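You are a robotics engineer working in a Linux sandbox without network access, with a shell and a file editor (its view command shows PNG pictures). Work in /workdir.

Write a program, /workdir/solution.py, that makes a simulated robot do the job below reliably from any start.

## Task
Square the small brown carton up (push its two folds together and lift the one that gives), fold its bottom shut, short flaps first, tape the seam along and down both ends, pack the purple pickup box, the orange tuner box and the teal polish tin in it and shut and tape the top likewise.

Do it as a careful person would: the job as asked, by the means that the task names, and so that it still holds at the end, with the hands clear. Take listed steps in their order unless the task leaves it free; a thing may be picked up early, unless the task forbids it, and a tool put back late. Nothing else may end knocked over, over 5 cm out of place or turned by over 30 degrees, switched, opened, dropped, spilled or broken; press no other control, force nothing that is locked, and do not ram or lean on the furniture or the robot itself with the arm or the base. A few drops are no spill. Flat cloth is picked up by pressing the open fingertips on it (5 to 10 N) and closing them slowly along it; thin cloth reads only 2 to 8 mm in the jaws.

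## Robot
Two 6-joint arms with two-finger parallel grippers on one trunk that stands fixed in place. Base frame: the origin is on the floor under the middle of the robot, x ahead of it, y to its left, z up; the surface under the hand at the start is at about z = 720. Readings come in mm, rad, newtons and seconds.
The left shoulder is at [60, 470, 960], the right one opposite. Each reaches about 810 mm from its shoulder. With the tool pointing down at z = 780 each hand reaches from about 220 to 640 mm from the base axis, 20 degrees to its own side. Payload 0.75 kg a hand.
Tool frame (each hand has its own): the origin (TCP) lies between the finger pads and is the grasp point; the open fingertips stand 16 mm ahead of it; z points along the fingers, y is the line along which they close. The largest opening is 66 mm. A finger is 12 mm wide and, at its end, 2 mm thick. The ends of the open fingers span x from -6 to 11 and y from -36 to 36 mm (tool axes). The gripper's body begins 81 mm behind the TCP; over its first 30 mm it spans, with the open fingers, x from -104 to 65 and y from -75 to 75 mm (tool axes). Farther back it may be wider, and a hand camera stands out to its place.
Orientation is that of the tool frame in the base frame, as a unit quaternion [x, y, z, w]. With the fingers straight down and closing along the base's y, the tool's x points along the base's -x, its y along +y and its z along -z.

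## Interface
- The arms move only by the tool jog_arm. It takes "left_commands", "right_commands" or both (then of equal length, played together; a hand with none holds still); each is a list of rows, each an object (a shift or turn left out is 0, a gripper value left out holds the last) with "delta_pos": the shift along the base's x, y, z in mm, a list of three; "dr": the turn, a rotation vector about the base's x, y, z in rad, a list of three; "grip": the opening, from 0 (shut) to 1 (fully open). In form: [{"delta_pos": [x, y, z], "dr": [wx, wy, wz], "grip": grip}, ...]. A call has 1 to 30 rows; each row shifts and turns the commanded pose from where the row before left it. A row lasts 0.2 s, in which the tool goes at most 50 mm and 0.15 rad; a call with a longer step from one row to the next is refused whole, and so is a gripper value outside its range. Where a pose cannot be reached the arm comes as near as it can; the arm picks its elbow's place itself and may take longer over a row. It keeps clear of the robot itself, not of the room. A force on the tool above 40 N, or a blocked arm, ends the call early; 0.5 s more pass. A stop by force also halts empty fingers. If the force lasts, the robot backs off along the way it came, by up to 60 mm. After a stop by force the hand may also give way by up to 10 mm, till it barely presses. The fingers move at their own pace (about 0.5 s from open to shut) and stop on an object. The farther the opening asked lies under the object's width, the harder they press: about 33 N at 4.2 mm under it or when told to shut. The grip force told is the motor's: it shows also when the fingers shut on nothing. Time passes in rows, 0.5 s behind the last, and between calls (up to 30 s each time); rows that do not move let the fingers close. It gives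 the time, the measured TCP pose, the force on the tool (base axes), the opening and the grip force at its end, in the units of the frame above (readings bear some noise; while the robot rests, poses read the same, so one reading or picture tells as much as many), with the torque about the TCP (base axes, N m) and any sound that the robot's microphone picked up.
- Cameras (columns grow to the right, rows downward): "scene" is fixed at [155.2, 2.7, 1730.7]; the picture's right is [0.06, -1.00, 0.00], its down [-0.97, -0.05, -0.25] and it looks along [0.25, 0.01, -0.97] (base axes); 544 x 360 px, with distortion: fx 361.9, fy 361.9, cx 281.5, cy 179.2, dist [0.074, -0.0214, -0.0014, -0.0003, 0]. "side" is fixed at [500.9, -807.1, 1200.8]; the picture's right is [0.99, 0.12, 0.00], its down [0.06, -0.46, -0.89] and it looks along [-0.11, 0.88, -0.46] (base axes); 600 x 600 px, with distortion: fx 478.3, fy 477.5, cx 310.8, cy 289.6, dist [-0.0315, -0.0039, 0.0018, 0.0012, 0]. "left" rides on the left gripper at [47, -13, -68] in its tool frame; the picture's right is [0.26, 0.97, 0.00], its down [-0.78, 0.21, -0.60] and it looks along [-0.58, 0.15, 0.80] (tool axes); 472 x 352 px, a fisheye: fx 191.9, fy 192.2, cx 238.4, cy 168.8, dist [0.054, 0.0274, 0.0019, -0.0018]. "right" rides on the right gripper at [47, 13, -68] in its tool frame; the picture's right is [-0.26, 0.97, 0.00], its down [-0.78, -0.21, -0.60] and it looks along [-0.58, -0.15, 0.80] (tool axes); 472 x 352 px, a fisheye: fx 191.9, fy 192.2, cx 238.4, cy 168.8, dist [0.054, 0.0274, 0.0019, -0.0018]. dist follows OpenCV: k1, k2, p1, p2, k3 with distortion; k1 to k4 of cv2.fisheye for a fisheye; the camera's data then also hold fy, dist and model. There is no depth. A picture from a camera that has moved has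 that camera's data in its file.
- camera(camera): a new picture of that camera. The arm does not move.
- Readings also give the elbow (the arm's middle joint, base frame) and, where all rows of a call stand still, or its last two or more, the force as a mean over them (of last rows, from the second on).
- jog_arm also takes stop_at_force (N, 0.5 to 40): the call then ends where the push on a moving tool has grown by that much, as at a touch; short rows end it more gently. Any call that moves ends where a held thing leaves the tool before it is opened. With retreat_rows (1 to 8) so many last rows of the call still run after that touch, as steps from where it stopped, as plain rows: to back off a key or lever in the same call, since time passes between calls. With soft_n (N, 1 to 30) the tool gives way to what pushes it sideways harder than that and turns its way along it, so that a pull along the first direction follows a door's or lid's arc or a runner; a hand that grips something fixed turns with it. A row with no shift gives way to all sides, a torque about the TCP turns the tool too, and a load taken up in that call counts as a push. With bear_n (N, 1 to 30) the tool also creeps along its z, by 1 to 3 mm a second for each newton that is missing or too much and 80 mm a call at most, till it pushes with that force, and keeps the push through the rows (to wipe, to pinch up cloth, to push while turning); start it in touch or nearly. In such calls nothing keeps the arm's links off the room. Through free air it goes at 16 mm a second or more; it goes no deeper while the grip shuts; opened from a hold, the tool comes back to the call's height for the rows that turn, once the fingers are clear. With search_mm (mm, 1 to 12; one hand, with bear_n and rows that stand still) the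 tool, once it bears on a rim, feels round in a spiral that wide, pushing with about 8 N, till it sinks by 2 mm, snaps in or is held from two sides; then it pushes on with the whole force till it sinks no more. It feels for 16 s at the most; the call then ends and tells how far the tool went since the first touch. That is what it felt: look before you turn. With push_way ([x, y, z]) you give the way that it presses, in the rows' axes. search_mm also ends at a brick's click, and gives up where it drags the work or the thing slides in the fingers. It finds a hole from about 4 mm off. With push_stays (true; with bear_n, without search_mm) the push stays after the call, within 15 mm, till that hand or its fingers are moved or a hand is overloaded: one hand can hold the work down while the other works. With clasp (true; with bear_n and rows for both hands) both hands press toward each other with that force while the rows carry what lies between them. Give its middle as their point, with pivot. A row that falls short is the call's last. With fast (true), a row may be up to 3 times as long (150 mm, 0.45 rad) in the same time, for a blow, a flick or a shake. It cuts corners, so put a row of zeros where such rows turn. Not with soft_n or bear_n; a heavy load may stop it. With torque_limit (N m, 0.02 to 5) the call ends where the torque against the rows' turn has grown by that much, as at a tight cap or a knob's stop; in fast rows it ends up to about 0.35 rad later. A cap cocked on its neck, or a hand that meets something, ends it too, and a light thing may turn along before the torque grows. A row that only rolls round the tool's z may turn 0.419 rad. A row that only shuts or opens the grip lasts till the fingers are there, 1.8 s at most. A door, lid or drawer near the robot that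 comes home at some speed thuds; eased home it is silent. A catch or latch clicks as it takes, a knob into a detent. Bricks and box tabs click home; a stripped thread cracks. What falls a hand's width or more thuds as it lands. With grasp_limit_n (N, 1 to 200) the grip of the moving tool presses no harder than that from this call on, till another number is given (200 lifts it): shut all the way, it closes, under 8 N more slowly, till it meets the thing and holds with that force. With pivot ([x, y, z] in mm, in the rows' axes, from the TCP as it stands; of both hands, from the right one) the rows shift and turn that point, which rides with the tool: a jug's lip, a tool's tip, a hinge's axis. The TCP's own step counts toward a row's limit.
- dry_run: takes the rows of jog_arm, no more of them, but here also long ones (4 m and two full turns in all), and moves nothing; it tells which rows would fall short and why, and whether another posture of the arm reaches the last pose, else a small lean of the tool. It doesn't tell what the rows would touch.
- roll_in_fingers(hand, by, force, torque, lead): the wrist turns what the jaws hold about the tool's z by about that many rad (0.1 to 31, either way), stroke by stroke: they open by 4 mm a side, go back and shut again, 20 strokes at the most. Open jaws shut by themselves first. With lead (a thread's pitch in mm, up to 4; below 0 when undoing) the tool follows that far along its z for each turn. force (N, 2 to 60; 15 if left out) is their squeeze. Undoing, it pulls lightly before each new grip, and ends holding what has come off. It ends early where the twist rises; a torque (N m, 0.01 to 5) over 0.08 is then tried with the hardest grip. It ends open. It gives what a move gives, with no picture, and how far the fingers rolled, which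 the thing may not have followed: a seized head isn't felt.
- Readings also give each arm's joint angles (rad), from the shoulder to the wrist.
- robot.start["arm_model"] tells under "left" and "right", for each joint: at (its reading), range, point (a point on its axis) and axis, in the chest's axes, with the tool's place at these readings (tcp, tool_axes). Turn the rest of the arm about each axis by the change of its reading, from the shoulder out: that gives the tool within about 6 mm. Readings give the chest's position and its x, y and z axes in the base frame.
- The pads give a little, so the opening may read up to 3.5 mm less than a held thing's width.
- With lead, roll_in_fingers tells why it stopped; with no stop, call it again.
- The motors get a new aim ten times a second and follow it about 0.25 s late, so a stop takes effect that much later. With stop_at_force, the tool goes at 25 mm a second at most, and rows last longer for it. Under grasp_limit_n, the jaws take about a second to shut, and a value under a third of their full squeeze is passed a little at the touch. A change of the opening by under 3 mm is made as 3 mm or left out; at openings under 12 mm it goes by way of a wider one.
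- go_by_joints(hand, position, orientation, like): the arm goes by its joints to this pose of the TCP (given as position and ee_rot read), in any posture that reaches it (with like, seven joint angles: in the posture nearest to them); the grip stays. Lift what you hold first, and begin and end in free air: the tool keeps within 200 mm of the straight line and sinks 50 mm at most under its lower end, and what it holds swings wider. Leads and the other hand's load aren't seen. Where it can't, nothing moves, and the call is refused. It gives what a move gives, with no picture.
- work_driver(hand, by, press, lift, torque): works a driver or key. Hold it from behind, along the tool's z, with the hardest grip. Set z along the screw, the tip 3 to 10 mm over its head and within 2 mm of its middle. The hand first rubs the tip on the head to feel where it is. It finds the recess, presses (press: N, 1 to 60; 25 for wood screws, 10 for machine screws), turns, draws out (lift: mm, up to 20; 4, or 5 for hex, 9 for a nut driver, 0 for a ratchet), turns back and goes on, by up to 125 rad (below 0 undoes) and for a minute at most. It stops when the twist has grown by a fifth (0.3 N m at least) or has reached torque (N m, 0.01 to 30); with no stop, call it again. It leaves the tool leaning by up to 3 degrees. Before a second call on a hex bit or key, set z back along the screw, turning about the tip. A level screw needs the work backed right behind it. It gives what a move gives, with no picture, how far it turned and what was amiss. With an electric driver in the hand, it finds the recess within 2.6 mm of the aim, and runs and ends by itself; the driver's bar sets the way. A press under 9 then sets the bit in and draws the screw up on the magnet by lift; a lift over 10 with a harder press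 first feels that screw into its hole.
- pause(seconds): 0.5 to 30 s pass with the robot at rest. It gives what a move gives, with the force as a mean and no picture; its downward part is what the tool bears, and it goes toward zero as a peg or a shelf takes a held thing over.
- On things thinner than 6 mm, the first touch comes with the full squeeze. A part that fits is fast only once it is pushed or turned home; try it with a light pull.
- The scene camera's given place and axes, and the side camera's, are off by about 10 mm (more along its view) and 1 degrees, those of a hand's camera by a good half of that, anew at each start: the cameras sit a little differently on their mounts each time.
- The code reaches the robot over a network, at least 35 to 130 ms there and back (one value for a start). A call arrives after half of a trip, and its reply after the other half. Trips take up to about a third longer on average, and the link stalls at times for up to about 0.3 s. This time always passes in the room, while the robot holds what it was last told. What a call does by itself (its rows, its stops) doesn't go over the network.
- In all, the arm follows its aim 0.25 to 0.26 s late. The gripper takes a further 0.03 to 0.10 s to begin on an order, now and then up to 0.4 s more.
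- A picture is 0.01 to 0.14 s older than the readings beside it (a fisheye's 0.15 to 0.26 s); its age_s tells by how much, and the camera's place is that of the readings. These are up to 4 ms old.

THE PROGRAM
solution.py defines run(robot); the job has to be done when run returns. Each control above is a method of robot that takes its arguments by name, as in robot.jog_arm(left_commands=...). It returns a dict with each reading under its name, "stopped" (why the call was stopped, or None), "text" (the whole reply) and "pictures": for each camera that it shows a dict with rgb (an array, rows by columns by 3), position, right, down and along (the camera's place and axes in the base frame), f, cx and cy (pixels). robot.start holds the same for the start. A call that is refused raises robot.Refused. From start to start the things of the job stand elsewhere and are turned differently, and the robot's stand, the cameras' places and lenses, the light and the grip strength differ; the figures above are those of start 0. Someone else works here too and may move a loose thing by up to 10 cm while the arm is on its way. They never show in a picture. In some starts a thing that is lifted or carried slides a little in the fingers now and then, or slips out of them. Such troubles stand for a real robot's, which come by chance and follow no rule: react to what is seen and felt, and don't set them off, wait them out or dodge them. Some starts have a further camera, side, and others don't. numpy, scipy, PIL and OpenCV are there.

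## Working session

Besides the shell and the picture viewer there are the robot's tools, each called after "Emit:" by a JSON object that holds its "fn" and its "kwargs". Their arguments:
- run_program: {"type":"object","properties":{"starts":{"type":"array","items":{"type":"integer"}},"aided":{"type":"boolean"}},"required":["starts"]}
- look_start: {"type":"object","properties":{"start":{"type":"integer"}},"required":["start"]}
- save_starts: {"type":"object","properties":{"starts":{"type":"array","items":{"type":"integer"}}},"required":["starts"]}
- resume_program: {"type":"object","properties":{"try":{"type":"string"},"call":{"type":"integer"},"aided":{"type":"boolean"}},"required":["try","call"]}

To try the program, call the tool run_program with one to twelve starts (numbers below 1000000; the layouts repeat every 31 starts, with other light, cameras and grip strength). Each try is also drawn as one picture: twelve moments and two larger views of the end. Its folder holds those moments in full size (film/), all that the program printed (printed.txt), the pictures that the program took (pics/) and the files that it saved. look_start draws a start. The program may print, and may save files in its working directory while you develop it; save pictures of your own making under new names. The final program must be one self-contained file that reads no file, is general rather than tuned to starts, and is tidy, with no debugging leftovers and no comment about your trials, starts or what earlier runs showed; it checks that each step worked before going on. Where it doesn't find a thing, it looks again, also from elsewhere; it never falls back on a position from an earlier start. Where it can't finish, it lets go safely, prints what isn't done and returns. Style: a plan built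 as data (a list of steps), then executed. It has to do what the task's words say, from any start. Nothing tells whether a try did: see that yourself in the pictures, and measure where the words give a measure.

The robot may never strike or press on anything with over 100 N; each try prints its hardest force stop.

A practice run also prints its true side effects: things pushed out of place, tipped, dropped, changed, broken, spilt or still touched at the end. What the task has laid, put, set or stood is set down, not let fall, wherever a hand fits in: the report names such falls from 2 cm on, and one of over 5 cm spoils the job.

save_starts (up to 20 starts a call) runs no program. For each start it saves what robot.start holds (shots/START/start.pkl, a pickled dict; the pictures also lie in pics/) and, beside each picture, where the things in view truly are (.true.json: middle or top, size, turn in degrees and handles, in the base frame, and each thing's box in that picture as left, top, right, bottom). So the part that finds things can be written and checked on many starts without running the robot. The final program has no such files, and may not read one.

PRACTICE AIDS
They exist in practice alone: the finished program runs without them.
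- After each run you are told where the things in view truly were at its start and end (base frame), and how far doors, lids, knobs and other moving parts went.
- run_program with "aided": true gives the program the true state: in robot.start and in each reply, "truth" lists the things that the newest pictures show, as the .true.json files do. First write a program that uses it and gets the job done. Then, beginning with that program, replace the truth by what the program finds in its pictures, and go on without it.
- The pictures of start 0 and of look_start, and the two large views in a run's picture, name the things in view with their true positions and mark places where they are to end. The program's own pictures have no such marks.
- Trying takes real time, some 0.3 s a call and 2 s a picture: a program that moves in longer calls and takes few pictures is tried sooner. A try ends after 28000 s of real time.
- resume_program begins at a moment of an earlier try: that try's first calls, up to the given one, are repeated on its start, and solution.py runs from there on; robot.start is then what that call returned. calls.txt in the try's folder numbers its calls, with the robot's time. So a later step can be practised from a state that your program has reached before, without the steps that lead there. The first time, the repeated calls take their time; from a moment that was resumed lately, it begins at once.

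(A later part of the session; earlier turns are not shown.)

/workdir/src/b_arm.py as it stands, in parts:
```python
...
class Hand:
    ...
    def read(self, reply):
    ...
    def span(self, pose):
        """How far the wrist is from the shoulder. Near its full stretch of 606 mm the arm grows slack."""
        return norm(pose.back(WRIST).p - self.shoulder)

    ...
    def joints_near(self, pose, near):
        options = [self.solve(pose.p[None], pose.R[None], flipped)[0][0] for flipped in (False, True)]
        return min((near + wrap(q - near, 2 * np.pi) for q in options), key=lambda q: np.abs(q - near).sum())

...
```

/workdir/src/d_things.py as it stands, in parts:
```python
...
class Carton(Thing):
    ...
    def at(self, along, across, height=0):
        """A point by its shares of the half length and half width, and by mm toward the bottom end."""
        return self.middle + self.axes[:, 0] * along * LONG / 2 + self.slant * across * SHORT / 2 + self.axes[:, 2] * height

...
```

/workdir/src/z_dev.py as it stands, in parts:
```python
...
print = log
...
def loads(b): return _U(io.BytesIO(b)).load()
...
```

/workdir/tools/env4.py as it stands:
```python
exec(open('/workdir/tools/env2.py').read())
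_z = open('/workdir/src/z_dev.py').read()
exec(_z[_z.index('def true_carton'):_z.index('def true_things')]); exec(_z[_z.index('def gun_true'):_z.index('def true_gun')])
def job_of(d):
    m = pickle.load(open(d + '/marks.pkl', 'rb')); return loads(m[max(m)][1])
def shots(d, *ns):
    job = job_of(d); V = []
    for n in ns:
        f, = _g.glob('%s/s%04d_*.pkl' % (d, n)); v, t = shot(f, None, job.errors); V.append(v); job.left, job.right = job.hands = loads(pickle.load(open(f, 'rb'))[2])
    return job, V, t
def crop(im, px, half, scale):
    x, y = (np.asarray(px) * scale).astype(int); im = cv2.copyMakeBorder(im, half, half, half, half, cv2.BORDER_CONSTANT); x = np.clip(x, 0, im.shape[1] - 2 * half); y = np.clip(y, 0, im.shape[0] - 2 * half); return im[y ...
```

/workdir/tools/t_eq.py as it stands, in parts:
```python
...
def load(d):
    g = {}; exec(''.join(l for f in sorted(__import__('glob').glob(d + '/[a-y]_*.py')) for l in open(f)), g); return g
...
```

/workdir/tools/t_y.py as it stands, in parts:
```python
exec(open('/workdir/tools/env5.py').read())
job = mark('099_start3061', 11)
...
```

```bash
cd /workdir && cat src/i_tape.py
```

```text
# ---------------------------------------------------------------------------------------------------------------------
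# Taping. The gun runs from the right end to the left one, held from the near side.
# ---------------------------------------------------------------------------------------------------------------------
TAPING = (388, -148, -49)
PITCH, LIFTED, SEAT = 40, 27, -4.5
ON_TOP, ON_END = 11.5, LONG / 2 + CARD + 12

# Stages of the roller: along the seam, above the flaps, the gun's lean ahead, the push ahead and down, and how far it
# is aimed to the far side to make up for the gun's twisting in the jaws.
READY = [(-190, 50, -10), (-150, 22, -15), (-140, -56, -15, 0, 0, -3)]
FIRST_END = [(-ON_END, -56, -15, 4, 0, -1), (-ON_END, -56, -15, 8, 0, 2), (-ON_END, -4, -15, 8, 0, 6)]
FIRST_CORNER = [(-ON_END, -4, -14, 0, 0, 0), (-135, 24, -14)]
FIRST_HALF = [(-60, ON_TOP, 0, 1, 8, 5), (-12, ON_TOP, 0, 1, 8, 5), (-12, ON_TOP, 0, 0, 8, 4)]
SECOND_HALF = [(40, ON_TOP, 10, 1, 8, 2), (70, ON_TOP, 28, 2, 8, 2),
               (88, ON_TOP, 45, 1, 7, 3), (108, ON_TOP, 53, 1, 7, 4)]
SECOND_CORNER = [(120, 13, 53, 0, 1, 5), (144, 8, 53, 0, 0, 2)]
SECOND_END = [(ON_END, -16, 54, -4, 0, 3), (ON_END, -16, 54, -8, 0, 7),
              (ON_END, -35, 54, -8, 1, 11), (ON_END, -62, 48, -8, 1, 13)]
CUT = [(ON_END, -62, 41, -7, 0, 12), (ON_END, -61, 34, -7, 0, 12), (ON_END + 3, -60, 26, -6, 0, 10)]


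def held_gun(pitch):
    """The gun in the tool's axes, pitched so far toward the fingertips."""
    axes = np.column_stack([vec(cosd(pitch), 0, sind(pitch)), -Y, vec(sind(pitch), 0, -cosd(pitch))])
    return Gun(-axes @ Gun.GRIP, axes)


def twisted(held, R, force):
    """The held gun as it prises the jaws apart under its weight and a push of the roller."""
    moment = np.cross(held.point(*Gun.ROLL), R.T @ -Z * held.weight) + np.cross(held.point(*Gun.ROLLER), R.T @ -force)
    angle = np.sign(moment[2]) * np.interp(abs(moment[2]), (0, 300, 600, 1100, 2000), (0, 1.5, 8, 15, 18))
    return held.moved(np.r_[np.zeros(3), held.axes[2] * angle - Y * abs(angle) / 6])


def rolling(carton, held, along, height, lean, ahead=0, down=0, aside=0):
    travel = -carton.axes[:, 0]
    u, w = -Z * cosd(lean) - travel * sind(lean), Z * sind(lean) - travel * cosd(lean)
    axes, force = np.column_stack([u, w, np.cross(u, w)]), travel * ahead - Z * down
    gun = twisted(held, axes @ held.axes.T, force)
    point = carton.middle + Z * (LONG_HINGE + CARD / 2 + height) + travel * along + np.cross(travel, Z) * aside
    return Pose.touching(point, axes @ gun.axes.T, gun.point(*Gun.ROLLER), None, force)


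def lifting(gun, pitch, twist, draw=0):
    """The hand's way down to the handle, and up with it while the roller's end stays on the table, drawn so far back."""
    def raised(steep):
        axes = flat @ turn(Y, steep)
        shift = (flat - axes) @ vec(199, 0, -21) - flat[:, 0] * np.interp(steep, (0, 24), (0, draw))
        return Pose(gun.point(*Gun.GRIP) + shift, axes @ held_gun(min(steep, pitch)).axes.T)

    flat = turn(Z, twist) @ gun.axes
    return [replace(raised(0) + Z * 110, gap=52), *map(raised, np.linspace(0, pitch + LIFTED, 7))]


def carrying(low, ready, held, sense):
    """From the gun's home to the carton, keeping it so steep that it does not pivot in the fingers."""
    before, after = (azimuth(pose.R @ held.axes[:, 2]) for pose in (low, ready))
    whole, hub = (after - before) % 360 - 360 * (sense < 0), ready.p - vec(0, 70, 0)
    start = low + Z * 80
    return [replace(start.turned(Z, whole * share, start.p), p=start.p + (hub - start.p) * (share, share, share ** 0.5))
            for share in np.linspace(0, 1, 7)] + [ready]


def fetching(job, gun, held, twist, draw, sense):
    lift = lifting(gun, 90 - np.degrees(np.arccos(held.axes[2, 0])), twist, draw)
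    return lift, carrying(lift[-1], rolling(job.carton, held, *READY[0]), held, sense)


def best_fetch(job, gun, held, limit=16):
    """The hand's twist against the handle, how far it draws the gun back, and the sense in which the wrist rolls."""
    def cost(choice):
        path = sum(fetching(job, gun, held, *choice), [])
        room = job.right.track(in_step({job.right: path}, 200, 50)[job.right], False)[1]
        return lack(room, 0.09) + abs(choice[0]) / 30 + choice[1] / 300

    return min(product(range(-limit, limit + 1, 2), (0, 30, 60, 90), (1, -1)), key=cost)


def holding_down(carton, along, aside, stance, gap):
    """The left hand's way onto the shut flaps, so far along the seam and toward the far side."""
    travel = -carton.axes[:, 0]
    point = carton.middle + Z * (LONG_HINGE + CARD / 2) + travel * along + np.cross(travel, Z) * aside
    pose = Pose.touching(point, aim(carton.yaw + stance[0], *stance[1:]), TIP_LOW, gap)
    return [pose + Z * (25 if aside else 62), replace(pose, force=-Z * 6), replace(pose, force=-Z * 18)]


def gun_below(job):
    """A last look at the lying gun, from just above its handle."""
    before, views = job.things['gun'], job.views(job.right, fixed=())
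    seen = job.spot_in(views, 'gun', before, before.middle, 40) or (
        job.look('gun', views) and job.things['gun'].red_handle(views) > 8)
    if not seen or norm(job.things['gun'].middle - before.middle) > 22:
        raise Trouble('the gun has moved')
    return job.things['gun']


def grip_handle(job, grip, force):
    """Grasp the lying gun. If someone else has moved it, it now belongs where it lies."""
    if job.gun_left and norm(job.things['gun'].middle - job.gun_left.middle) > 25:
        job.gun_home = job.things['gun']
    job.gun_left = None
    job.settle({job.right: grip + Z * 4}, speed=70)
    job.feel(job.right, grip + -Z * 9)
    job.move({job.right: grip}, speed=20)
    job.grasp(job.right, 'gun', 14, 30, force)


def take_gun(job):
    """Lift the handle in a light grip till the gun has its pitch, then hold it fast and bring it to the carton."""
    hand, held, gun = job.right, held_gun(PITCH), job.things['gun']
    twist, draw, sense = best_fetch(job, gun, held)
    job.reach(hand, sum(fetching(job, gun, held, twist, draw, sense), []), 'gun')
    twist += gun.yaw - gun_below(job).yaw
    (_, grip, *lift), carry = fetching(job, job.things['gun'], held, twist, draw, sense)
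    grip_handle(job, grip, 15)
    rg(job, 'grasped %s %s/%s' % (twist, sense, draw))
    hand.held = held
    job.settle({hand: lift}, speed=60, spin=15)
    rg(job, 'raised')
    job.grasp(hand, 'gun', 14, 30)
    job.move({hand: carry}, spin=30)
    rg(job, 'ready')


def put_gun_back(job):
    hand, travel = job.right, -job.carton.axes[:, 0]
    choice = best_fetch(job, job.gun_home, hand.held, 20)
    (above, flat, *lift, raised), carry = fetching(job, job.gun_home, hand.held, *choice)
    over = carry[-1] + travel * ((hand.goal.point(hand.held.point(*Gun.ROLLER)) - carry[-1].point()) @ travel)
    nearest = min(range(len(carry)), key=lambda k: norm(turn_between(carry[k].R, hand.goal.R)))
    way = [over + Z * 35, carry[-1] + Z * 35] * (nearest >= len(carry) - 2) + carry[nearest::-1]
    job.move({hand: [*way, raised + Z * 40]}, spin=30)
    job.settle({hand: raised + Z * 3}, speed=30)
    rg(job, 'over home')
    job.grip({hand: 0}, grasp_limit_n=15)
    job.move({hand: lift[::-1]}, speed=50, spin=14)
    hand.held = None
    job.settle({hand: flat + Z * 3}, speed=25)
    rg(job, 'down')
    job.let_go(hand, 52)
    job.things['gun'] = job.gun_home
    job.move({hand: above}, speed=90)


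def slide_gun(job, goal):
    """Take the lying gun by its handle and slide it to the goal, turned as nearly like it as the wrist allows."""
    def path(gun, twists):
        return [*lifting(gun, 0, twists[0])[:2], lifting(goal, 0, twists[1])[1]]

    hand, gun = job.right, job.things['gun']
    twists = min(product(range(-16, 17, 8), repeat=2),
                 key=lambda twists: job.effort({hand: path(gun, twists)}, 'gun') + np.abs(twists).sum() / 50)
    job.reach(hand, path(gun, twists), 'gun')
    _, grip, end = path(gun_below(job), twists)
    grip_handle(job, grip, 200)
    job.settle({hand: end}, speed=40, spin=12)
    rg(job, 'slid')
    job.let_go(hand, 52)
    job.things['gun'] = goal
    job.shift({hand: Z * 110}, speed=90)
    job.find_again('gun')


def straighten_gun(job):
    """Slide the gun to where it was taken from, if it has come down elsewhere."""
    for _ in range(3):
        gun, home = job.things['gun'], job.gun_home
        if norm(gun.middle - home.middle) < 34 and abs(wrap(gun.yaw - home.yaw)) < 24:
            job.gun_left = gun
            return
        slide_gun(job, home)
    raise Trouble('the gun does not slide into its place')


def follow_gun(job):
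    """See with the right hand's own camera how the gun has shifted in its jaws. A twist in them does not last."""
    hand, (view,) = job.right, job.views(job.right, fixed=())
    gun = before = twisted(hand.held, hand.at.R, np.zeros(3)).carried(hand.at)
    for _ in range(3):
        gun, clear = on_handle(gun, view)
    job.noted('gun', gun, Fit(0, clear, 0, 0, 0))
    if clear > 1.5 and norm(gun.point(*Gun.ROLLER) - before.point(*Gun.ROLLER)) < 45:
        shift = (gun.point(*Gun.GRIP) - before.point(*Gun.GRIP)) @ before.axes
        turned = turn_between(before.axes, gun.axes) @ before.axes
        hand.held = hand.held.moved(np.r_[shift, np.clip(turned, (-45, -45, -1.5), (45, 45, 1.5))])


def look_at_gun(job, seat=0):
    """See how far the gun has slid and pitched in the right hand. Across the handle the jaws seat it."""
    hand, views = job.right, job.views(job.left, fixed=['scene'])
    views[1].leave_out(job.carton.faces()[:4].reshape(-1, 3), 2)
    (slid, _, sunk, pitched, _), share = tinted(twisted(hand.held, hand.at.R, np.zeros(3)).carried(hand.at), views)
    if share < 0.5:
        raise Trouble('the gun does not sit in the hand as it should')
    hand.held = hand.held.moved([slid, seat, sunk, 0, pitched, 0])
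    job.noted('gun', twisted(hand.held, hand.at.R, np.zeros(3)).carried(hand.at), Fit(0, share, 0, 0, 0))


def hold_down(job, along, aside, stances, gap, stages):
    """Press the left fingers on the flaps, clear of the right hand and the gun at the stages."""
    def path(carton, stance):
        return holding_down(carton, along, aside, stance, gap)

    left, right = job.hands
    busy = right.track([rolling(job.carton, right.held, *stage) for stage in stages], False)[0]
    boxes = job.obstacles('carton') + [box for q in busy for box in right.boxes(q)]
    stance = min(stances, key=lambda stance: round(strain(left, path(job.carton, stance), boxes)[0], 1))
    job.reach(left, path(job.carton, stance), 'carton')
    above, *press = path(job.carton if aside else job.check('carton', left), stance)
    job.settle({left: above})
    job.move({left: press}, speed=35)
    sh(job, 'held %s' % (stance,), left)
    job.things['carton'] = job.carton.bent(90, 90, 90, 90)


def roll(job, stages, speed=30, move=Job.move):
    """Take the roller through the stages, with the gun leaning a little less where the arm would be stretched straight."""
    hand = job.right
    for along, height, lean, *push in stages:
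        poses = [rolling(job.carton, hand.held, along, height, lean - less, *push) for less in range(6)]
        move(job, {hand: next((pose for pose in poses if hand.span(pose) < 586), poses[-1])}, speed=speed, spin=14)
        rg(job, (along, height, lean, *push))
        if abs(hand.miss @ job.carton.axes[:, 0]) > 34:
            raise Trouble('the roller is not where it should be on the carton')


def land_on_first_end(job):
    roll(job, READY[2:], 60, Job.settle)
    return FIRST_END


def land_on_top(job):
    """Set the roller down just beyond the first edge; farther on, if it drops off the edge. The stages from there on."""
    for along in (-85, -72, -60):
        roll(job, [(along, 24, -6, 0, 0, 2)], move=Job.settle)
        roll(job, [(along, ON_TOP, -6, 0, 6, 3)])
        if job.right.miss[2] > -5:
            return FIRST_HALF
        roll(job, FIRST_CORNER[-1:])
    raise Trouble('the roller does not come to rest on the flaps')


def land_on_second_end(job):
    """Bring the roller against the second end just under the edge; lower, if it rides up. The stages from there on."""
    for height in (-16, -25, -34):
        roll(job, [(144, height, 53, 0, 0, -1)], move=Job.settle)
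        roll(job, [(ON_END - 4, height, 54, 0, 0, 1), (ON_END, height, 54, -3, 0, 3)])
        if job.right.miss @ job.carton.axes[:, 0] < 12:
            return [(stage[0], min(stage[1], height), *stage[2:]) for stage in SECOND_END]
        roll(job, SECOND_CORNER[-1:])
    raise Trouble('the roller does not come to rest on the end')


def lay(job, land, retreat):
    """Land the roller and roll on, listening for the tape coming off the roll. If it stays silent, try to either side."""
    for aside in (-11, 22, -11):
        stages, job.sounds = land(job), ''
        roll(job, stages)
        if 'rip' in job.sounds:
            return
        roll(job, [retreat])
        job.right.learn(np.cross(Z, job.carton.axes[:, 0]) * aside)
    raise Trouble('the tape does not take hold')


def tape_first_half(job):
    hold_down(job, 40, 0, [(0, 42), (0, 38), (0, 47)], JAWS, FIRST_HALF[-1:])
    roll(job, READY[1:2], 80, Job.settle)
    job.check('carton', job.left)
    look_at_gun(job, SEAT)
    lay(job, land_on_first_end, (-142, -4, -15))
    roll(job, FIRST_CORNER)
    follow_gun(job)
    lay(job, land_on_top, (-14, 28, 0))


def tape_second_half(job):
    left = job.left
    job.release(left)
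    job.shift({left: Z * 30 - job.carton.axes[:, 0] * 25}, speed=60)
    job.shift({left: np.cross(Z, job.carton.axes[:, 0]) * 110}, speed=90)
    hold_down(job, 10, 53, product((-45, -55, -35), (54, 48, 60), (-45, 0)), 0, FIRST_HALF[-1:] + SECOND_HALF + CUT[:1])
    roll(job, SECOND_HALF + SECOND_CORNER)
    follow_gun(job)
    lay(job, land_on_second_end, (148, -58, 50))
    roll(job, CUT)


def lift_off(job):
    """Take the gun out and up from wherever it is at the carton, and only then the hand that holds the carton."""
    left, right = job.hands
    gun, carton = twisted(right.held, right.at.R, np.zeros(3)).carried(right.at), job.carton
    along, aside, height = (gun.point(*Gun.ROLLER) - carton.middle - Z * LONG_HINGE) @ turn(Z, carton.yaw + 180)
    if abs(along) < 175 and abs(aside) < 70 and height < 50:
        out = along if height > -10 and abs(along) < 100 else 160 if along > 0 else -150
        lean = np.degrees(np.arcsin(gun.axes[:, 0] @ carton.axes[:, 0]))
        roll(job, [(out, height + 6, min(lean, 45)), (out, 60, min(lean, 20))], 70)
    job.release(left)
    job.shift({left: Z * np.clip(carton.middle[2] + LONG_HINGE + 75 - left.at.p[2], 0, 60)})
    job.park(left)
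    sh(job, 'left off')


def stripe(view, start, end, across):
    """The share of the way from start to end on which a band of strong colour or of gloss stands out from the card."""
    def contrast(middle):
        band, beside = abs(offsets - middle) < 16, abs(offsets - middle) > 32
        colour, tone = (np.median(values[:, band], 1) - np.median(values[:, beside], 1) for values in (strength, brightness))
        return colour + tone.clip(0)

    offsets = np.arange(-62, 63, 2.0)
    pixels = view.camera.pixel(np.linspace(start, end, 12)[:, None] + offsets[:, None] * across)
    strength, brightness = sample(view.redness + view.yellowness, pixels), sample(view.tone, pixels)
    best = max(map(contrast, range(-16, 17, 4)), key=np.mean)
    log('  stripe', view.name, (best * 100).round())
    return np.mean(best > 0.18)


def taped(job):
    """Whether tape shows along the seam and down both ends, and the flaps stay flat."""
    job.park()
    carton = job.carton
    top, along, across = carton.middle + Z * LONG_HINGE, carton.axes[:, 0], np.cross(Z, carton.axes[:, 0])
    if stripe(job.views(fixed=['scene'])[0], top - along * 96, top + along * 96, across) < 1:
        return False
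    for hand in job.hands:
        job.reach(hand, [replace(from_end(carton, hand, (0, 48), -90, 70, 30), gap=JAWS)])
    views = job.views(*job.hands)
    job.look('carton', views)
    job.park()
    edges = [top - along * hand.side * (LONG / 2 + CARD) for hand in job.hands]
    shares = [stripe(view, edge - Z * 8, edge - Z * 44, across) for view, edge in zip(views[-2:], edges)]
    return min(shares) > 0.8 and job.carton.upper_bends.min() > 78


def tape(job):
    bring(job, *TAPING)
    if taped(job):
        return
    job.find_again('gun')
    take_gun(job)
    tape_first_half(job)
    tape_second_half(job)
    lift_off(job)
    put_gun_back(job)
    job.find_again('gun')
    job.see('carton')
    if not taped(job):
        raise Trouble('the tape does not hold the seam and both ends')
```

```bash
cd /workdir && cat src/z_dev.py; sed -n '890,945p' runs/102_start3088/calls.txt | cut -c1-200; ls runs/102_start3088; cat mk.sh final.sh
```

```text
# ===== development harness =====
import builtins, glob, io, os, pickle, time, traceback
np.set_printoptions(precision=1, suppress=True, linewidth=200)
def log(*a):
    t = ' '.join(str(np.round(x, 1)) if isinstance(x, (float, np.floating)) else str(x) for x in a)
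    t = re.sub(r'\s+', ' ', t).replace('[ ', '[').replace(' ]', ']'); t = re.sub(r'\.([\] ])', r'\1', t).replace('-0 ', '0 ').replace('-0]', '0]')
    with open('log.txt', 'a') as f: builtins.print(SPY.n, t, file=f)
print = log
class _P(pickle.Pickler):
    def persistent_id(s, o):
        if isinstance(o, Spy): return 'robot'
        if isinstance(o, type) and globals().get(o.__name__) is o: return o.__name__
class _U(pickle.Unpickler):
    def persistent_load(s, i): return globals().get('SPY') if i == 'robot' else globals()[i]
def dumps(o): f = io.BytesIO(); _P(f).dump(o); return f.getvalue()
def loads(b): return _U(io.BytesIO(b)).load()
class Spy:
    def __init__(s, robot): s.r, s.n, s.truth, s.start, s.Refused, s.job, s.shots = robot, 0, {}, robot.start, robot.Refused, None, []; s.take(robot.start)
    def take(s, r):
        for t in r.get('truth') or []:
            k = t['name'].replace('small brown ', ''); old = s.truth.get(k)
            if old and 'centre' in t and not k.startswith(('carton', 'red')) and norm(vec(*t['centre']) - old['centre']) > 12 and not any(h.holds for h in s.job.hands): s.moved = getattr(s, 'moved', []) + [(s.n, k)]
            s.truth[k] = dict(t, n=s.n)
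    def __getattr__(s, name):
        if name not in ('jog_arm', 'camera', 'pause', 'go_by_joints'): raise AttributeError(name)
        def call(**k):
            try: r = getattr(s.r, name)(**k)
            except s.Refused as e: s.n += 1; log('  REFUSED', name, str(e)[:150]); raise
            s.n += 1; s.take(r)
            extra = [l for l in r['text'].split('\n') if l and not l.startswith(('clock', 'left_', 'right_', 'chest', 'left joints', 'right joints', 'stops so far', 'stopped in'))]
            if name != 'camera' and (extra or r['stopped'] and 'as was asked' not in r['stopped']): log('  !', (r['stopped'] or '')[:110], ' '.join(extra)[:160])
            if name == 'camera' and s.job:
                pickle.dump((r['pictures'][k['camera']], s.truth, dumps(s.job.hands)), open('s%04d_%s.pkl' % (s.n, k['camera']), 'wb'))
            return r
        return call
NAMES = {'carton': 'carton', 'board': 'order board', 'purple box': 'purple pickup box', 'orange box': 'orange tuner box', 'tin': 'teal polish tin', 'gun': 'red tape gun'}
def true_carton(T, shear=90, still=False):
    ALL = T
    T = {k[7:]: t for k, t in T.items() if k.startswith('carton ') and 'pivot' in t}
    n = max(t.get('n', 0) for t in T.values()); T = {k: t for k, t in T.items() if t.get('n', 0) == n or still}
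    th = [180 - t['now'] if k == 'back wall' else t['now'] for k, t in T.items() if k.endswith('wall')]
    m = Carton(vec(0, 0, 0), np.eye(3), th[0] if th else shear, np.zeros((2, 4))); A, B = [], []; g = m.slant; o = np.cross(g, Z)
    for k, t in T.items():
        w = k.split()
        if w[1] == 'wall': p, ax = m.at(*{'right': (1, -1), 'back': (1, 1), 'left': (-1, 1)}[w[0]]), Z
        else:
            e = 1 if w[1] == 'bottom' else -1; m.bends[(e + 1) // 2, ['front', 'right', 'back', 'left'].index(w[0])] = t['now']
            p, ax = {'front': (m.at(0, -1, e * 50.5) - Y * 1.7, -X), 'back': (m.at(0, 1, e * 50.5) + Y * 1.7, X), 'right': (m.at(1, 0, e * 47) + o * 1.7, -g), 'left': (m.at(-1, 0, e * 47) - o * 1.7, g)}[w[0]]; ax = ax * e
        A += [p - ax * 30, p + ax * 30]; B += [vec(*t['pivot']) - vec(*t['axis']) * 30, vec(*t['pivot']) + vec(*t['axis']) * 30]
    A, B = np.array(A), np.array(B)
    if np.linalg.svd(A - A.mean(0))[1][1] < 10: return true_carton(ALL, shear, True) if not still else m
    R = Rotation.align_vectors(B - B.mean(0), A - A.mean(0))[0].as_matrix()
    if abs(R[2, 2]) > 0.7 and R[:, 0] @ heading(-55) < 0: return Carton(B.mean(0) - R @ A.mean(0), R * (-1, -1, 1), m.shear, np.roll(m.bends, 2, 1))
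    return Carton(B.mean(0) - R @ A.mean(0), R, m.shear, m.bends)
def true_things(t):
    out = {'carton': true_carton(t, still=True)}
    for k, o in {**goods(), 'board': Block(vec(0, 0, TABLE + 4.5), np.eye(3), vec(150, 290, 9), 'any'), 'gun': Gun(vec(0, 0, TABLE + 29), np.eye(3))}.items():
        if NAMES[k] in t: out[k] = o.placed(vec(*t[NAMES[k]]['centre']), t[NAMES[k]]['yaw'])
    return out

def gauge(job, p=None):
    if not hasattr(job, 'shift0'):
        T = true_things(SPY.truth); ks = [k for k in ('carton', 'board') if k in T]; job.shift0 = np.mean([(job.things[k].middle - T[k].middle) * (1, 1, 0) for k in ks[:1]], 0)
    return job.shift0
def truth_of(job, name):
    if name == 'carton': t = true_carton(SPY.truth, job.carton.shear)
    else:
        T = SPY.truth[NAMES[name]]; t = job.things[name].placed(vec(*T['centre']), T['yaw']); t.middle[2] = T['centre'][2]; t.tilt = T['tilt']
    t.middle = t.middle + getattr(job, 'shift0', 0); return t
def told(c):
    tip = np.degrees(np.arccos(np.abs(c.axes[2]).max()))
    return 'C%s d%.0f%s th%.0f%s' % (c.middle.round().astype(int), c.yaw, ' tip%.0f' % tip if tip > 1.5 else '', c.shear, ''.join(' %s%s' % (n, b.round().astype(int)) for n, b in zip('TB', c.bends) if np.abs(b).max() > 2.5 and b.min() < 87))
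def sh(job, tag='', *hands):
    log(tag, *['%s e%s f%s%s' % (h.name[0], (h.at.p - h.goal.p).round(), h.force.round(), ' o%.0f' % h.gap if h.gap < 65 else '') for h in hands], told(truth_of(job, 'carton')) if SPY.truth and 'carton' in job.things else '')
def rs(job, tag):
    if not SPY.truth: return
    c = truth_of(job, 'carton'); way = unit(at_height(job.carton.axes[:, 0], 0)); F = np.array([way, Z]); o = []
    P = [c.at(a, b) for a in (-1, 1) for b in (-1, 1)]; pair = max((P[0], P[3]), (P[1], P[2]), key=lambda p: norm(p[0] - p[1]) * (1 if c.shear < 90 else -1)); pair = sorted(pair, key=lambda p: p @ way)
    for h, p in zip(job.hands, pair): o += [h.name[0], 'tip%s e%s f%s' % ((F @ (h.at.point(TIP_HIGH) - p)).round(), (F @ h.miss).round(), (F @ h.force).round())]
    log(tag, *o, 'z', np.sort([p[2] - TABLE for p in P])[:2].round(), 'near %.0f' % (pair[0][2] - TABLE), 'th%.0f' % c.shear, 'x%.0f' % (job.left.miss @ np.cross(Z, way)))
def gun_true(t, guess):
    from scipy.optimize import least_squares
    c = vec(*t['centre']); hv = vec(*t['handles'][0]) - c
    def res(r):
        R = guess @ rotation(r); u = R[:, 0]
        return np.r_[R @ vec(-93.8, -18.2, 0) - hv, np.degrees(np.arccos(np.clip(R[2, 2], -1, 1))) - t['tilt'], 2 * np.hypot(u[0], u[1]) * wrap(azimuth(u) - t['yaw']), (np.abs(R[2]) @ vec(307, 125, 58) - np.diff(t['foot_top_z'])) / 2, r / 100]
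    return Gun(c, guess @ rotation(least_squares(res, np.zeros(3)).x))
def true_gun(job):
    h = job.right; g = gun_true(SPY.truth['red tape gun'], (h.held.carried(h.at) if h.held else job.things.get('gun', job.gun_home)).axes); return replace(g, middle=g.middle + job.shift0)
def rg(job, tag):
    if not SPY.truth: return log(tag)
    h = job.right; g = true_gun(job); c = truth_of(job, 'carton'); T = -at_height(c.axes[:, 0], 0); F = np.array([T, np.cross(T, Z), Z]); r = F @ (g.point(*Gun.ROLLER) - c.middle - Z * 52.3); G = g.within(h.at)
    e = turn_between(held_gun(PITCH).axes, G.axes) @ G.axes
    log(re.sub(r'\.\d+|,', '', str(tag)), 'R%s L%.0f t%.0f y%.0f' % (r.round(), np.degrees(np.arctan2(-g.axes[:, 0] @ T, -g.axes[2, 0])), np.degrees(g.axes[2, 2]), np.degrees(g.axes[:, 2] @ T)), 'in', (G.point(*Gun.GRIP) @ G.axes).round(), e.round(), 'e%s f%s o%.0f' % ((F @ h.miss).round(), (F @ h.force).round(), h.gap), 'C%s d%.0f' % (c.middle[:2].round(), c.yaw), c.bends[c.upper_end, ::2].round() if c.bends[c.upper_end, ::2].min() < 88 else '')
def rf(job, tag):
    if not SPY.truth: return log(tag)
    t, h, g = SPY.truth['red tape gun'], job.right, job.things['gun']
    log(tag, np.r_[g.middle[:2], g.yaw, g.axes[2, 1:] * 10].round() if tag == 'found' else 'p%s e%s f%s o%.0f' % (h.at.p.round(), h.miss.round(), h.force.round(), h.gap), 'T', vec(*t['centre'], t['yaw'], t['tilt']), 'H', vec(*t['handles'][0]), '' if t['n'] >= SPY.n - 3 else 'old')
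def ri(job, tag, h, name):
    if not SPY.truth: return log(tag)
    t = SPY.truth[NAMES[name]]; c = truth_of(job, 'carton'); m = vec(*t['centre']) + job.shift0; F = turn(Z, c.yaw)
    log(tag, h.name[0], 'e%s f%s o%.0f' % (h.miss.round(), h.force.round(), h.gap), 'in', (h.at.R.T @ (m - h.at.p)).round(), 'C', ((m - c.middle) @ F).round()[:2], 'z', t['foot_top_z'], 'tilt', t['tilt'], 'dy%.0f' % wrap(t['yaw'] - azimuth(h.at.R[:, 1]) + 90, 180), 'C%s d%.0f' % (c.middle[:2].round(), c.yaw), '' if t['n'] == SPY.n else 'old')
def noted(job, name, found, result):
    if not SPY.truth or name != 'carton' and NAMES[name] not in SPY.truth: return log('  look', name, 'm%.2f n%d' % (result.match, result.count), told(found) if name == 'carton' else found.middle.round())
    if not hasattr(job, 'shift0'): return
    if name == 'gun' and job.right.held:
        t = true_gun(job); return log('  look gun m%.2f n%d' % (result.match, result.count), 'roller err', ((found.point(*Gun.ROLLER) - t.point(*Gun.ROLLER)) @ t.axes).round(), (turn_between(t.axes, found.axes) @ t.axes).round())
    t = truth_of(job, name); e = np.r_[(found.middle - t.middle)[:2], 0 if name == 'tin' else wrap(found.yaw - t.yaw, 180)]
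    log('  look', name[:6], 'm%.2f n%d' % (result.match, result.count), 'err', e.round(), *(('th%.0f' % (found.shear - t.shear), '' if t.lying else (found.bends - t.bends)[t.upper_end].round(), told(t)) if name == 'carton' else ()))
Job.noted = noted
def noted_trouble(job, e):
    log('TROUBLE', '' if isinstance(e, Trouble) else 'CRASH ' + repr(e), [(f.name, f.lineno) for f in traceback.extract_tb(e.__traceback__)[1:5]], getattr(SPY, 'moved', '')); job.views(*job.hands); sh(job, '', *job.hands)
Job.noted_trouble = noted_trouble
def run(robot):
    global SPY
    SPY = Spy(robot); job = SPY.job = Job(SPY); first = 0; marks = {}
    for f in glob.glob('/workdir/runs/%s/marks.pkl' % globals().get('RESUME', 'none')):
        for n, (k, blob, truth) in pickle.load(open(f, 'rb')).items():
            old = loads(blob)
            if abs(old.reply['clock'] - robot.start['clock']) < 3 and all(norm(h.reading.p - g.reading.p) < 1 for h, g in zip(old.hands, job.hands)) and n:
                SPY.n, first, SPY.job, SPY.truth = n, k, old, {**truth, **{k: dict(t, n=n) for k, t in SPY.truth.items()}}; marks = {m: v for m, v in pickle.load(open(f, 'rb')).items() if m <= n}; log('resumed', f, k)
    job = SPY.job
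    try:
        for k, (what, do, *arguments) in list(enumerate(PLAN))[first:globals().get('LAST')]:
            job.reply = {key: v for key, v in job.reply.items() if key != 'pictures'}; marks[SPY.n] = (k, dumps(job), dict(SPY.truth)); pickle.dump(marks, open('marks.pkl', 'wb'))
            t0 = time.process_time(); log('==', k, what, 't%d' % job.reply['clock'])
            if not globals().get('RETRY'): do(job, *arguments)
            elif not attempt(job, what, do, *arguments): raise Trouble('gave up')
            if k == 0 and SPY.truth:
                T = true_things(SPY.truth); gauge(job); log('  gauge', job.shift0, *[n[0] + str(np.r_[(t.middle - T[n].middle - job.shift0)[:2], 0 if n == 'tin' else wrap(t.yaw - T[n].yaw, 180)].round()) for n, t in job.things.items() if n in T])
        job.reply = {key: v for key, v in job.reply.items() if key != 'pictures'}; marks[SPY.n] = (k + 1, dumps(job), dict(SPY.truth)); pickle.dump(marks, open('marks.pkl', 'wb'))
        log('== end t%d cpu%d' % (job.reply['clock'], time.process_time()), getattr(SPY, 'moved', ''))
    except Exception as e:
        log('FAILED', repr(e) if isinstance(e, Trouble) else traceback.format_exc()[-500:], [(f.name, f.lineno) for f in traceback.extract_tb(e.__traceback__)[2:5]], getattr(SPY, 'moved', '')); job.views(*job.hands); sh(job, '', *job.hands)
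890 1645.5 s jog_arm
891 1646.7 s jog_arm
892 1647.5 s jog_arm
893 1648.6 s jog_arm
894 1650.0 s jog_arm
895 1651.1 s pause
896 1651.2 s camera
897 1651.2 s camera
898 1651.3 s camera
899 1651.4 s camera
900 1652.4 s jog_arm
901 1655.0 s jog_arm
902 1657.5 s jog_arm
903 1658.7 s jog_arm
904 1659.9 s jog_arm
905 1661.3 s jog_arm
906 1662.1 s jog_arm
907 1662.9 s jog_arm
908 1663.8 s jog_arm
909 1664.5 s jog_arm
910 1665.3 s jog_arm
911 1666.1 s jog_arm
912 1667.0 s jog_arm
913 1668.1 s pause
914 1668.1 s camera
915 1668.2 s camera
916 1668.3 s camera
917 1668.4 s camera
918 1669.2 s jog_arm
919 1670.0 s jog_arm
920 1670.7 s jog_arm
921 1671.5 s jog_arm
922 1672.3 s jog_arm
923 1673.1 s jog_arm
924 1673.8 s jog_arm
925 1674.6 s jog_arm
926 1675.4 s jog_arm
927 1676.2 s jog_arm
928 1677.1 s jog_arm
929 1678.2 s pause
930 1678.2 s camera
931 1678.3 s camera
932 1678.4 s camera
933 1678.5 s camera
934 1679.4 s jog_arm
935 1680.2 s jog_arm
936 1680.9 s jog_arm
937 1687.7 s jog_arm
938 1688.6 s jog_arm
939 1695.9 s jog_arm
940 1699.4 s jog_arm
941 1701.4 s jog_arm
942 1702.2 s jog_arm
943 1703.4 s jog_arm
944 1708.6 s jog_arm
945 1710.8 s jog_arm
calls.txt
film
film.png
log.txt
marks.pkl
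pics
printed.txt
s0003_scene.pkl
s0004_side.pkl
s0007_left.pkl
s0010_left.pkl
s0013_left.pkl
s0016_left.pkl
s0020_left.pkl
s0024_left.pkl
s0028_right.pkl
s0031_right.pkl
s0034_right.pkl
s0037_right.pkl
s0041_right.pkl
s0045_right.pkl
s0047_scene.pkl
s0048_side.pkl
s0050_scene.pkl
s0051_side.pkl
s0052_left.pkl
s0054_scene.pkl
s0055_side.pkl
s0056_right.pkl
s0060_right.pkl
s0076_scene.pkl
s0077_side.pkl
s0078_right.pkl
s0081_scene.pkl
s0082_side.pkl
s0097_scene.pkl
s0098_side.pkl
s0102_scene.pkl
s0103_side.pkl
s0104_left.pkl
s0105_right.pkl
s0129_scene.pkl
s0130_side.pkl
s0135_scene.pkl
s0136_side.pkl
s0137_right.pkl
s0153_scene.pkl
s0154_side.pkl
s0157_scene.pkl
s0158_side.pkl
s0159_right.pkl
s0174_scene.pkl
s0175_side.pkl
s0178_scene.pkl
s0179_side.pkl
s0180_right.pkl
s0195_scene.pkl
s0196_side.pkl
s0200_scene.pkl
s0201_left.pkl
s0202_right.pkl
s0204_scene.pkl
s0205_side.pkl
s0206_left.pkl
s0207_right.pkl
s0219_scene.pkl
s0220_side.pkl
s0224_scene.pkl
s0225_left.pkl
s0226_right.pkl
s0228_scene.pkl
s0229_side.pkl
s0230_left.pkl
s0231_right.pkl
s0239_scene.pkl
s0240_left.pkl
s0241_right.pkl
s0243_scene.pkl
s0244_side.pkl
s0245_left.pkl
s0246_right.pkl
s0270_scene.pkl
s0271_side.pkl
s0275_scene.pkl
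s0276_side.pkl
s0277_left.pkl
s0278_right.pkl
s0290_scene.pkl
s0291_side.pkl
s0294_scene.pkl
s0295_side.pkl
s0305_scene.pkl
s0306_side.pkl
s0307_scene.pkl
s0309_scene.pkl
s0310_side.pkl
s0311_right.pkl
s0315_right.pkl
s0330_scene.pkl
s0331_side.pkl
s0332_left.pkl
s0341_scene.pkl
s0342_side.pkl
s0343_left.pkl
s0345_scene.pkl
s0346_left.pkl
s0355_right.pkl
s0377_right.pkl
s0410_scene.pkl
s0411_side.pkl
s0412_right.pkl
s0413_scene.pkl
s0414_side.pkl
s0415_scene.pkl
s0419_scene.pkl
s0420_side.pkl
s0421_left.pkl
s0422_right.pkl
s0427_scene.pkl
s0428_side.pkl
s0439_scene.pkl
s0440_side.pkl
s0443_scene.pkl
s0444_side.pkl
s0455_scene.pkl
s0456_side.pkl
s0460_scene.pkl
s0461_side.pkl
s0462_left.pkl
s0463_right.pkl
s0477_scene.pkl
s0478_side.pkl
s0483_scene.pkl
s0484_side.pkl
s0498_scene.pkl
s0499_side.pkl
s0501_scene.pkl
s0502_side.pkl
s0503_left.pkl
s0505_scene.pkl
s0506_side.pkl
s0507_left.pkl
s0510_left.pkl
s0527_scene.pkl
s0528_side.pkl
s0529_left.pkl
s0531_scene.pkl
s0532_side.pkl
s0533_left.pkl
s0537_right.pkl
s0559_scene.pkl
s0560_side.pkl
s0561_scene.pkl
s0563_scene.pkl
s0564_side.pkl
s0565_left.pkl
s0567_scene.pkl
s0568_side.pkl
s0569_left.pkl
s0572_left.pkl
s0590_scene.pkl
s0591_side.pkl
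s0592_left.pkl
s0594_scene.pkl
s0595_side.pkl
s0596_left.pkl
s0599_right.pkl
s0620_scene.pkl
s0621_side.pkl
s0622_scene.pkl
s0624_scene.pkl
s0625_side.pkl
s0626_left.pkl
s0628_scene.pkl
s0629_side.pkl
s0630_left.pkl
s0633_left.pkl
s0649_scene.pkl
s0650_side.pkl
s0651_left.pkl
s0653_scene.pkl
s0654_side.pkl
s0655_left.pkl
s0659_right.pkl
s0675_scene.pkl
s0676_side.pkl
s0677_scene.pkl
s0680_scene.pkl
s0681_side.pkl
s0692_scene.pkl
s0693_side.pkl
s0697_scene.pkl
s0698_left.pkl
s0699_right.pkl
s0701_scene.pkl
s0702_side.pkl
s0703_left.pkl
s0704_right.pkl
s0716_scene.pkl
s0717_side.pkl
s0721_scene.pkl
s0722_left.pkl
s0723_right.pkl
s0725_scene.pkl
s0726_side.pkl
s0727_left.pkl
s0728_right.pkl
s0734_scene.pkl
s0735_left.pkl
s0736_right.pkl
s0738_scene.pkl
s0739_side.pkl
s0740_left.pkl
s0741_right.pkl
s0764_scene.pkl
s0765_side.pkl
s0769_scene.pkl
s0770_side.pkl
s0771_left.pkl
s0772_right.pkl
s0784_scene.pkl
s0785_side.pkl
s0788_scene.pkl
s0789_side.pkl
s0799_scene.pkl
s0800_side.pkl
s0803_scene.pkl
s0804_side.pkl
s0814_scene.pkl
s0815_side.pkl
s0816_scene.pkl
s0818_scene.pkl
s0819_side.pkl
s0820_right.pkl
s0824_right.pkl
s0838_scene.pkl
s0839_side.pkl
s0840_left.pkl
s0849_scene.pkl
s0850_side.pkl
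s0851_left.pkl
s0853_scene.pkl
s0854_left.pkl
s0864_right.pkl
s0887_right.pkl
s0896_scene.pkl
s0897_side.pkl
s0898_left.pkl
s0899_right.pkl
s0914_scene.pkl
s0915_side.pkl
s0916_left.pkl
s0917_right.pkl
s0930_scene.pkl
s0931_side.pkl
s0932_left.pkl
s0933_right.pkl
s0953_scene.pkl
s0954_side.pkl
s0957_scene.pkl
s0958_side.pkl
s0968_scene.pkl
s0969_side.pkl
s0970_scene.pkl
s0975_scene.pkl
s0976_side.pkl
s0977_left.pkl
s0978_right.pkl
s0983_scene.pkl
s0984_side.pkl
s0985_right.pkl
s0989_right.pkl
s1004_scene.pkl
s1005_side.pkl
s1006_left.pkl
s1015_scene.pkl
s1016_side.pkl
s1017_left.pkl
s1019_scene.pkl
s1020_left.pkl
s1029_right.pkl
s1050_right.pkl
s1083_scene.pkl
s1084_side.pkl
s1085_right.pkl
s1086_scene.pkl
s1087_side.pkl
s1088_scene.pkl
s1093_scene.pkl
s1094_side.pkl
s1095_left.pkl
s1096_right.pkl
solution.py
#!/bin/bash
cd /workdir; cat src/[a-z]_*.py dev/x.py > solution.py; python3 -m py_compile solution.py
#!/bin/bash
# the clean program: the source without the harness and its log lines
cd /workdir; cat src/[a-y]_*.py | grep -vE '^\s*(sh|rg|ri|rs|rf|log)\(|\.noted(_trouble)?\(|# dev$' > solution.py; python3 -m py_compile solution.py && wc -l solution.py
```

```bash
cd /workdir && awk '$1>=855&&$1<=888' runs/102_start3088/log.txt | cut -c1-200; cat tools/env5.py; cat > /tmp/q.py <<'E'
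exec(open('/workdir/tools/env5.py').read())
import pickle
for n in ('s0854_left','s0887_right','s0898_left','s0916_left','s0932_left'):
    pic, truth, blob = pickle.load(open('/workdir/runs/102_start3088/%s.pkl'%n,'rb'))
    hands = loads(blob); h = hands[0]
    np.set_printoptions(precision=3, suppress=True)
    print(n, 'told', h.joints - h.zero_error, 'zero', h.zero_error, 'span %.0f' % h.span(h.at), 'sent span %.0f'%h.span(h.sent))
    print('   read', h.reading.p.round(), 'sent', h.sent.p.round(), 'at', h.at.p.round(), 'goal', h.goal.p.round(), 'bias', h.bias, 'sag', h.sag, 'q sent', h.joints_near(h.sent, h.joints))
E
OMP_NUM_THREADS=1 python3 /tmp/q.py
```

```text
857 (-140 -56 -15 0 0 -3) R[-139 -6 -57] L-17 t1 y-1 in [12 -2 1] [-1 -3 -1] e[1 -1 -2] f[-2 4 -6] o22 C[396 -156] d-53 
858  ! heard: rip
858 (-120 -56 -15 4 0 -1) R[-121 3 -56] L-17 t0 y3 in [13 -3 0] [-2 -3 4] e[-7 -1 -2] f[-8 3 -5] o23 C[396 -156] d-53 
859 (-120 -56 -15 8 0 2) R[-120 1 -58] L-17 t0 y1 in [13 -3 1] [-9 -5 11] e[-1 1 -1] f[-9 1 -2] o25 C[396 -156] d-53 
860  ! heard: snap, rip, rip
860 (-120 -4 -15 8 0 6) R[-119 3 -9] L-17 t0 y-1 in [14 -3 2] [-11 -6 11] e[2 3 -2] f[-8 1 -7] o25 C[396 -156] d-53 
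861 (-120 -4 -14 0 0 0) R[-124 15 -11] L-14 t-4 y1 in [17 -2 3] [0 2 1] e[0 2 0] f[-3 3 -5] o22 C[396 -156] d-53 
862 (-135 24 -14) R[-136 12 16] L-15 t-4 y0 in [18 -2 3] [-1 2 0] e[0 0 -2] f[1 2 -7] o22 C[396 -156] d-53 
864  look gun m2.95 n0 roller err [1 4 0] [1 0 1]
867 (-85 24 -6 0 0 2) R[-84 0 25] L-7 t0 y-1 in [16 -2 4] [-2 2 0] e[-1 1 -2] f[-1 3 -3] o22 C[396 -156] d-53 
868  ! heard: rip
868 (-85 11 -6 0 6 3) R[-86 -3 13] L-7 t1 y-2 in [16 -2 3] [-2 1 -1] e[-4 -1 -2] f[-2 -1 6] o22 C[396 -156] d-53 
869  ! heard: rip
869 (-60 11 0 1 8 5) R[-59 -5 11] L-1 t2 y-3 in [16 -2 4] [-3 1 0] e[-1 -3 -3] f[-2 2 4] o22 C[396 -156] d-53 
870  ! heard: rip, rip
870 (-12 11 0 1 8 5) R[-12 -8 11] L-1 t2 y-4 in [17 -2 4] [-4 1 0] e[-4 -4 -3] f[-1 3 4] o22 C[396 -156] d-53 
871 (-12 11 0 0 8 4) R[-12 -4 11] L-1 t2 y-2 in [17 -2 3] [-1 1 -1] e[-3 -3 -2] f[-1 3 4] o22 C[396 -156] d-53 
879 held (-45, 48, 0) l e[-5 1 0] f[3 -4 22] o0 C[399 -162 772] d-52 th87 B[90 0 90 0]
880  ! heard: rip, rip
880 (40 11 10 1 8 2) R[49 -3 11] L8 t2 y0 in [15 -1 5] [-2 1 0] e[-4 0 -3] f[-2 -3 5] o22 C[399 -162] d-52 
881  ! heard: rip, rip
881 (70 11 28 2 8 2) R[83 2 11] L24 t0 y4 in [14 0 5] [0 1 1] e[-8 0 -1] f[-4 -1 8] o22 C[399 -162] d-52 
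882  ! heard: rip
882 (88 11 45 1 7 3) R[95 0 10] L44 t0 y3 in [13 0 5] [-1 0 3] e[-7 -2 -3] f[-3 -2 4] o22 C[399 -162] d-52 
883 (108 11 53 1 7 4) R[150 -1 -27] L41 t-3 y6 in [15 0 5] [0 0 -1] e[12 -8 -27] f[-4 -3 -4] o22 C[399 -162] d-52 
884 (120 13 53 0 1 5) R[129 0 8] L51 t2 y2 in [15 1 6] [0 0 -2] e[-5 1 -5] f[-4 -3 -4] o22 C[399 -162] d-52 
885 (144 8 53 0 0 2) R[149 -1 7] L52 t2 y1 in [15 1 6] [0 1 -1] e[-5 2 -3] f[-4 -4 -4] o22 C[399 -162] d-52 
887  look gun m1.39 n0 roller err [5 2 -4] [1 0 1]
exec(open('/workdir/tools/env4.py').read())
def log(*a): print(*a)
def sh(*a): pass
rg = ri = rs = rf = sh
def mark(d, k):
    d, = _g.glob('/workdir/runs/' + d); m = pickle.load(open(d + '/marks.pkl', 'rb')); return next(loads(v[1]) for v in m.values() if v[0] == k)
def why(h, P, job, *but):
    st = in_step({h: P}, 200, 50)[h]; q, room = max((h.track(st, f) for f in (0, 1)), key=lambda r: r[1]); cl = h.clearance(q, job.obstacles('carton', *but), max(p.gap or 0 for p in P))
    k = int(np.argmax([norm(p.force) for p in st]))
    return 'room%.2f cl%d@%d/%d str%d jump%.2f q5[%d %d]' % (room, cl.min(), cl.argmin(), len(cl), norm(h.pose(q[k] + h.give(q[k], st[k])).p - h.pose(q[k]).p), np.abs(np.diff(q, axis=0)).max(), *np.degrees([q[:, 4].min(), q[:, 4].max()]))
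Job.noted = lambda *a: None
s0854_left told [ 1.148  0.833  1.166 -0.361  0.506  0.469] zero [-0.008 -0.005  0.008  0.033 -0.029  0.002] span 535 sent span 519
   read [ 361. -114.  839.] sent [345. -88. 800.] at [ 362. -116.  841.] goal [ 368. -121.  842.] bias [0. 0. 0.] sag [-9.696 10.939 16.397] q sent [ 1.154  0.826  1.284 -0.385  0.488  0.513]
s0887_right told [ 0.848  1.096  0.695  0.745  0.972 -1.21 ] zero [-0.008 -0.005  0.008  0.033 -0.029  0.002] span 587 sent span 571
   read [ 419. -107.  836.] sent [404. -83. 796.] at [ 426. -109.  841.] goal [ 431. -110.  842.] bias [0. 0. 0.] sag [-7.737  7.229 18.987] q sent [ 0.849  1.056  0.881  0.744  0.916 -1.269]
s0898_left told [ 0.838  1.096  0.695  0.745  0.97  -1.203] zero [-0.008 -0.005  0.008  0.033 -0.029  0.002] span 586 sent span 571
   read [ 426. -103.  836.] sent [404. -83. 796.] at [ 433. -105.  842.] goal [ 431. -110.  842.] bias [0. 0. 0.] sag [-7.737  7.229 18.987] q sent [ 0.849  1.056  0.881  0.744  0.916 -1.269]
s0916_left told [ 0.85   1.237  0.215  0.646  1.206 -0.984] zero [-0.008 -0.005  0.008  0.033 -0.029  0.002] span 605 sent span 594
   read [ 430. -122.  898.] sent [ 422. -112.  901.] at [ 436. -124.  904.] goal [ 436. -124.  904.] bias [0. 0. 0.] sag [0. 0. 0.] q sent [ 0.85   1.043  0.588  0.688  1.071 -1.098]
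s0932_left told [ 0.85   1.23   0.206  0.649  1.19  -0.988] zero [-0.008 -0.005  0.008  0.033 -0.029  0.002] span 606 sent span 600
   read [ 433. -125.  908.] sent [ 427. -118.  910.] at [ 438. -127.  914.] goal [ 438. -127.  914.] bias [0. 0. 0.] sag [0. 0. 0.] q sent [ 0.851  1.086  0.481  0.68   1.103 -1.072]
```

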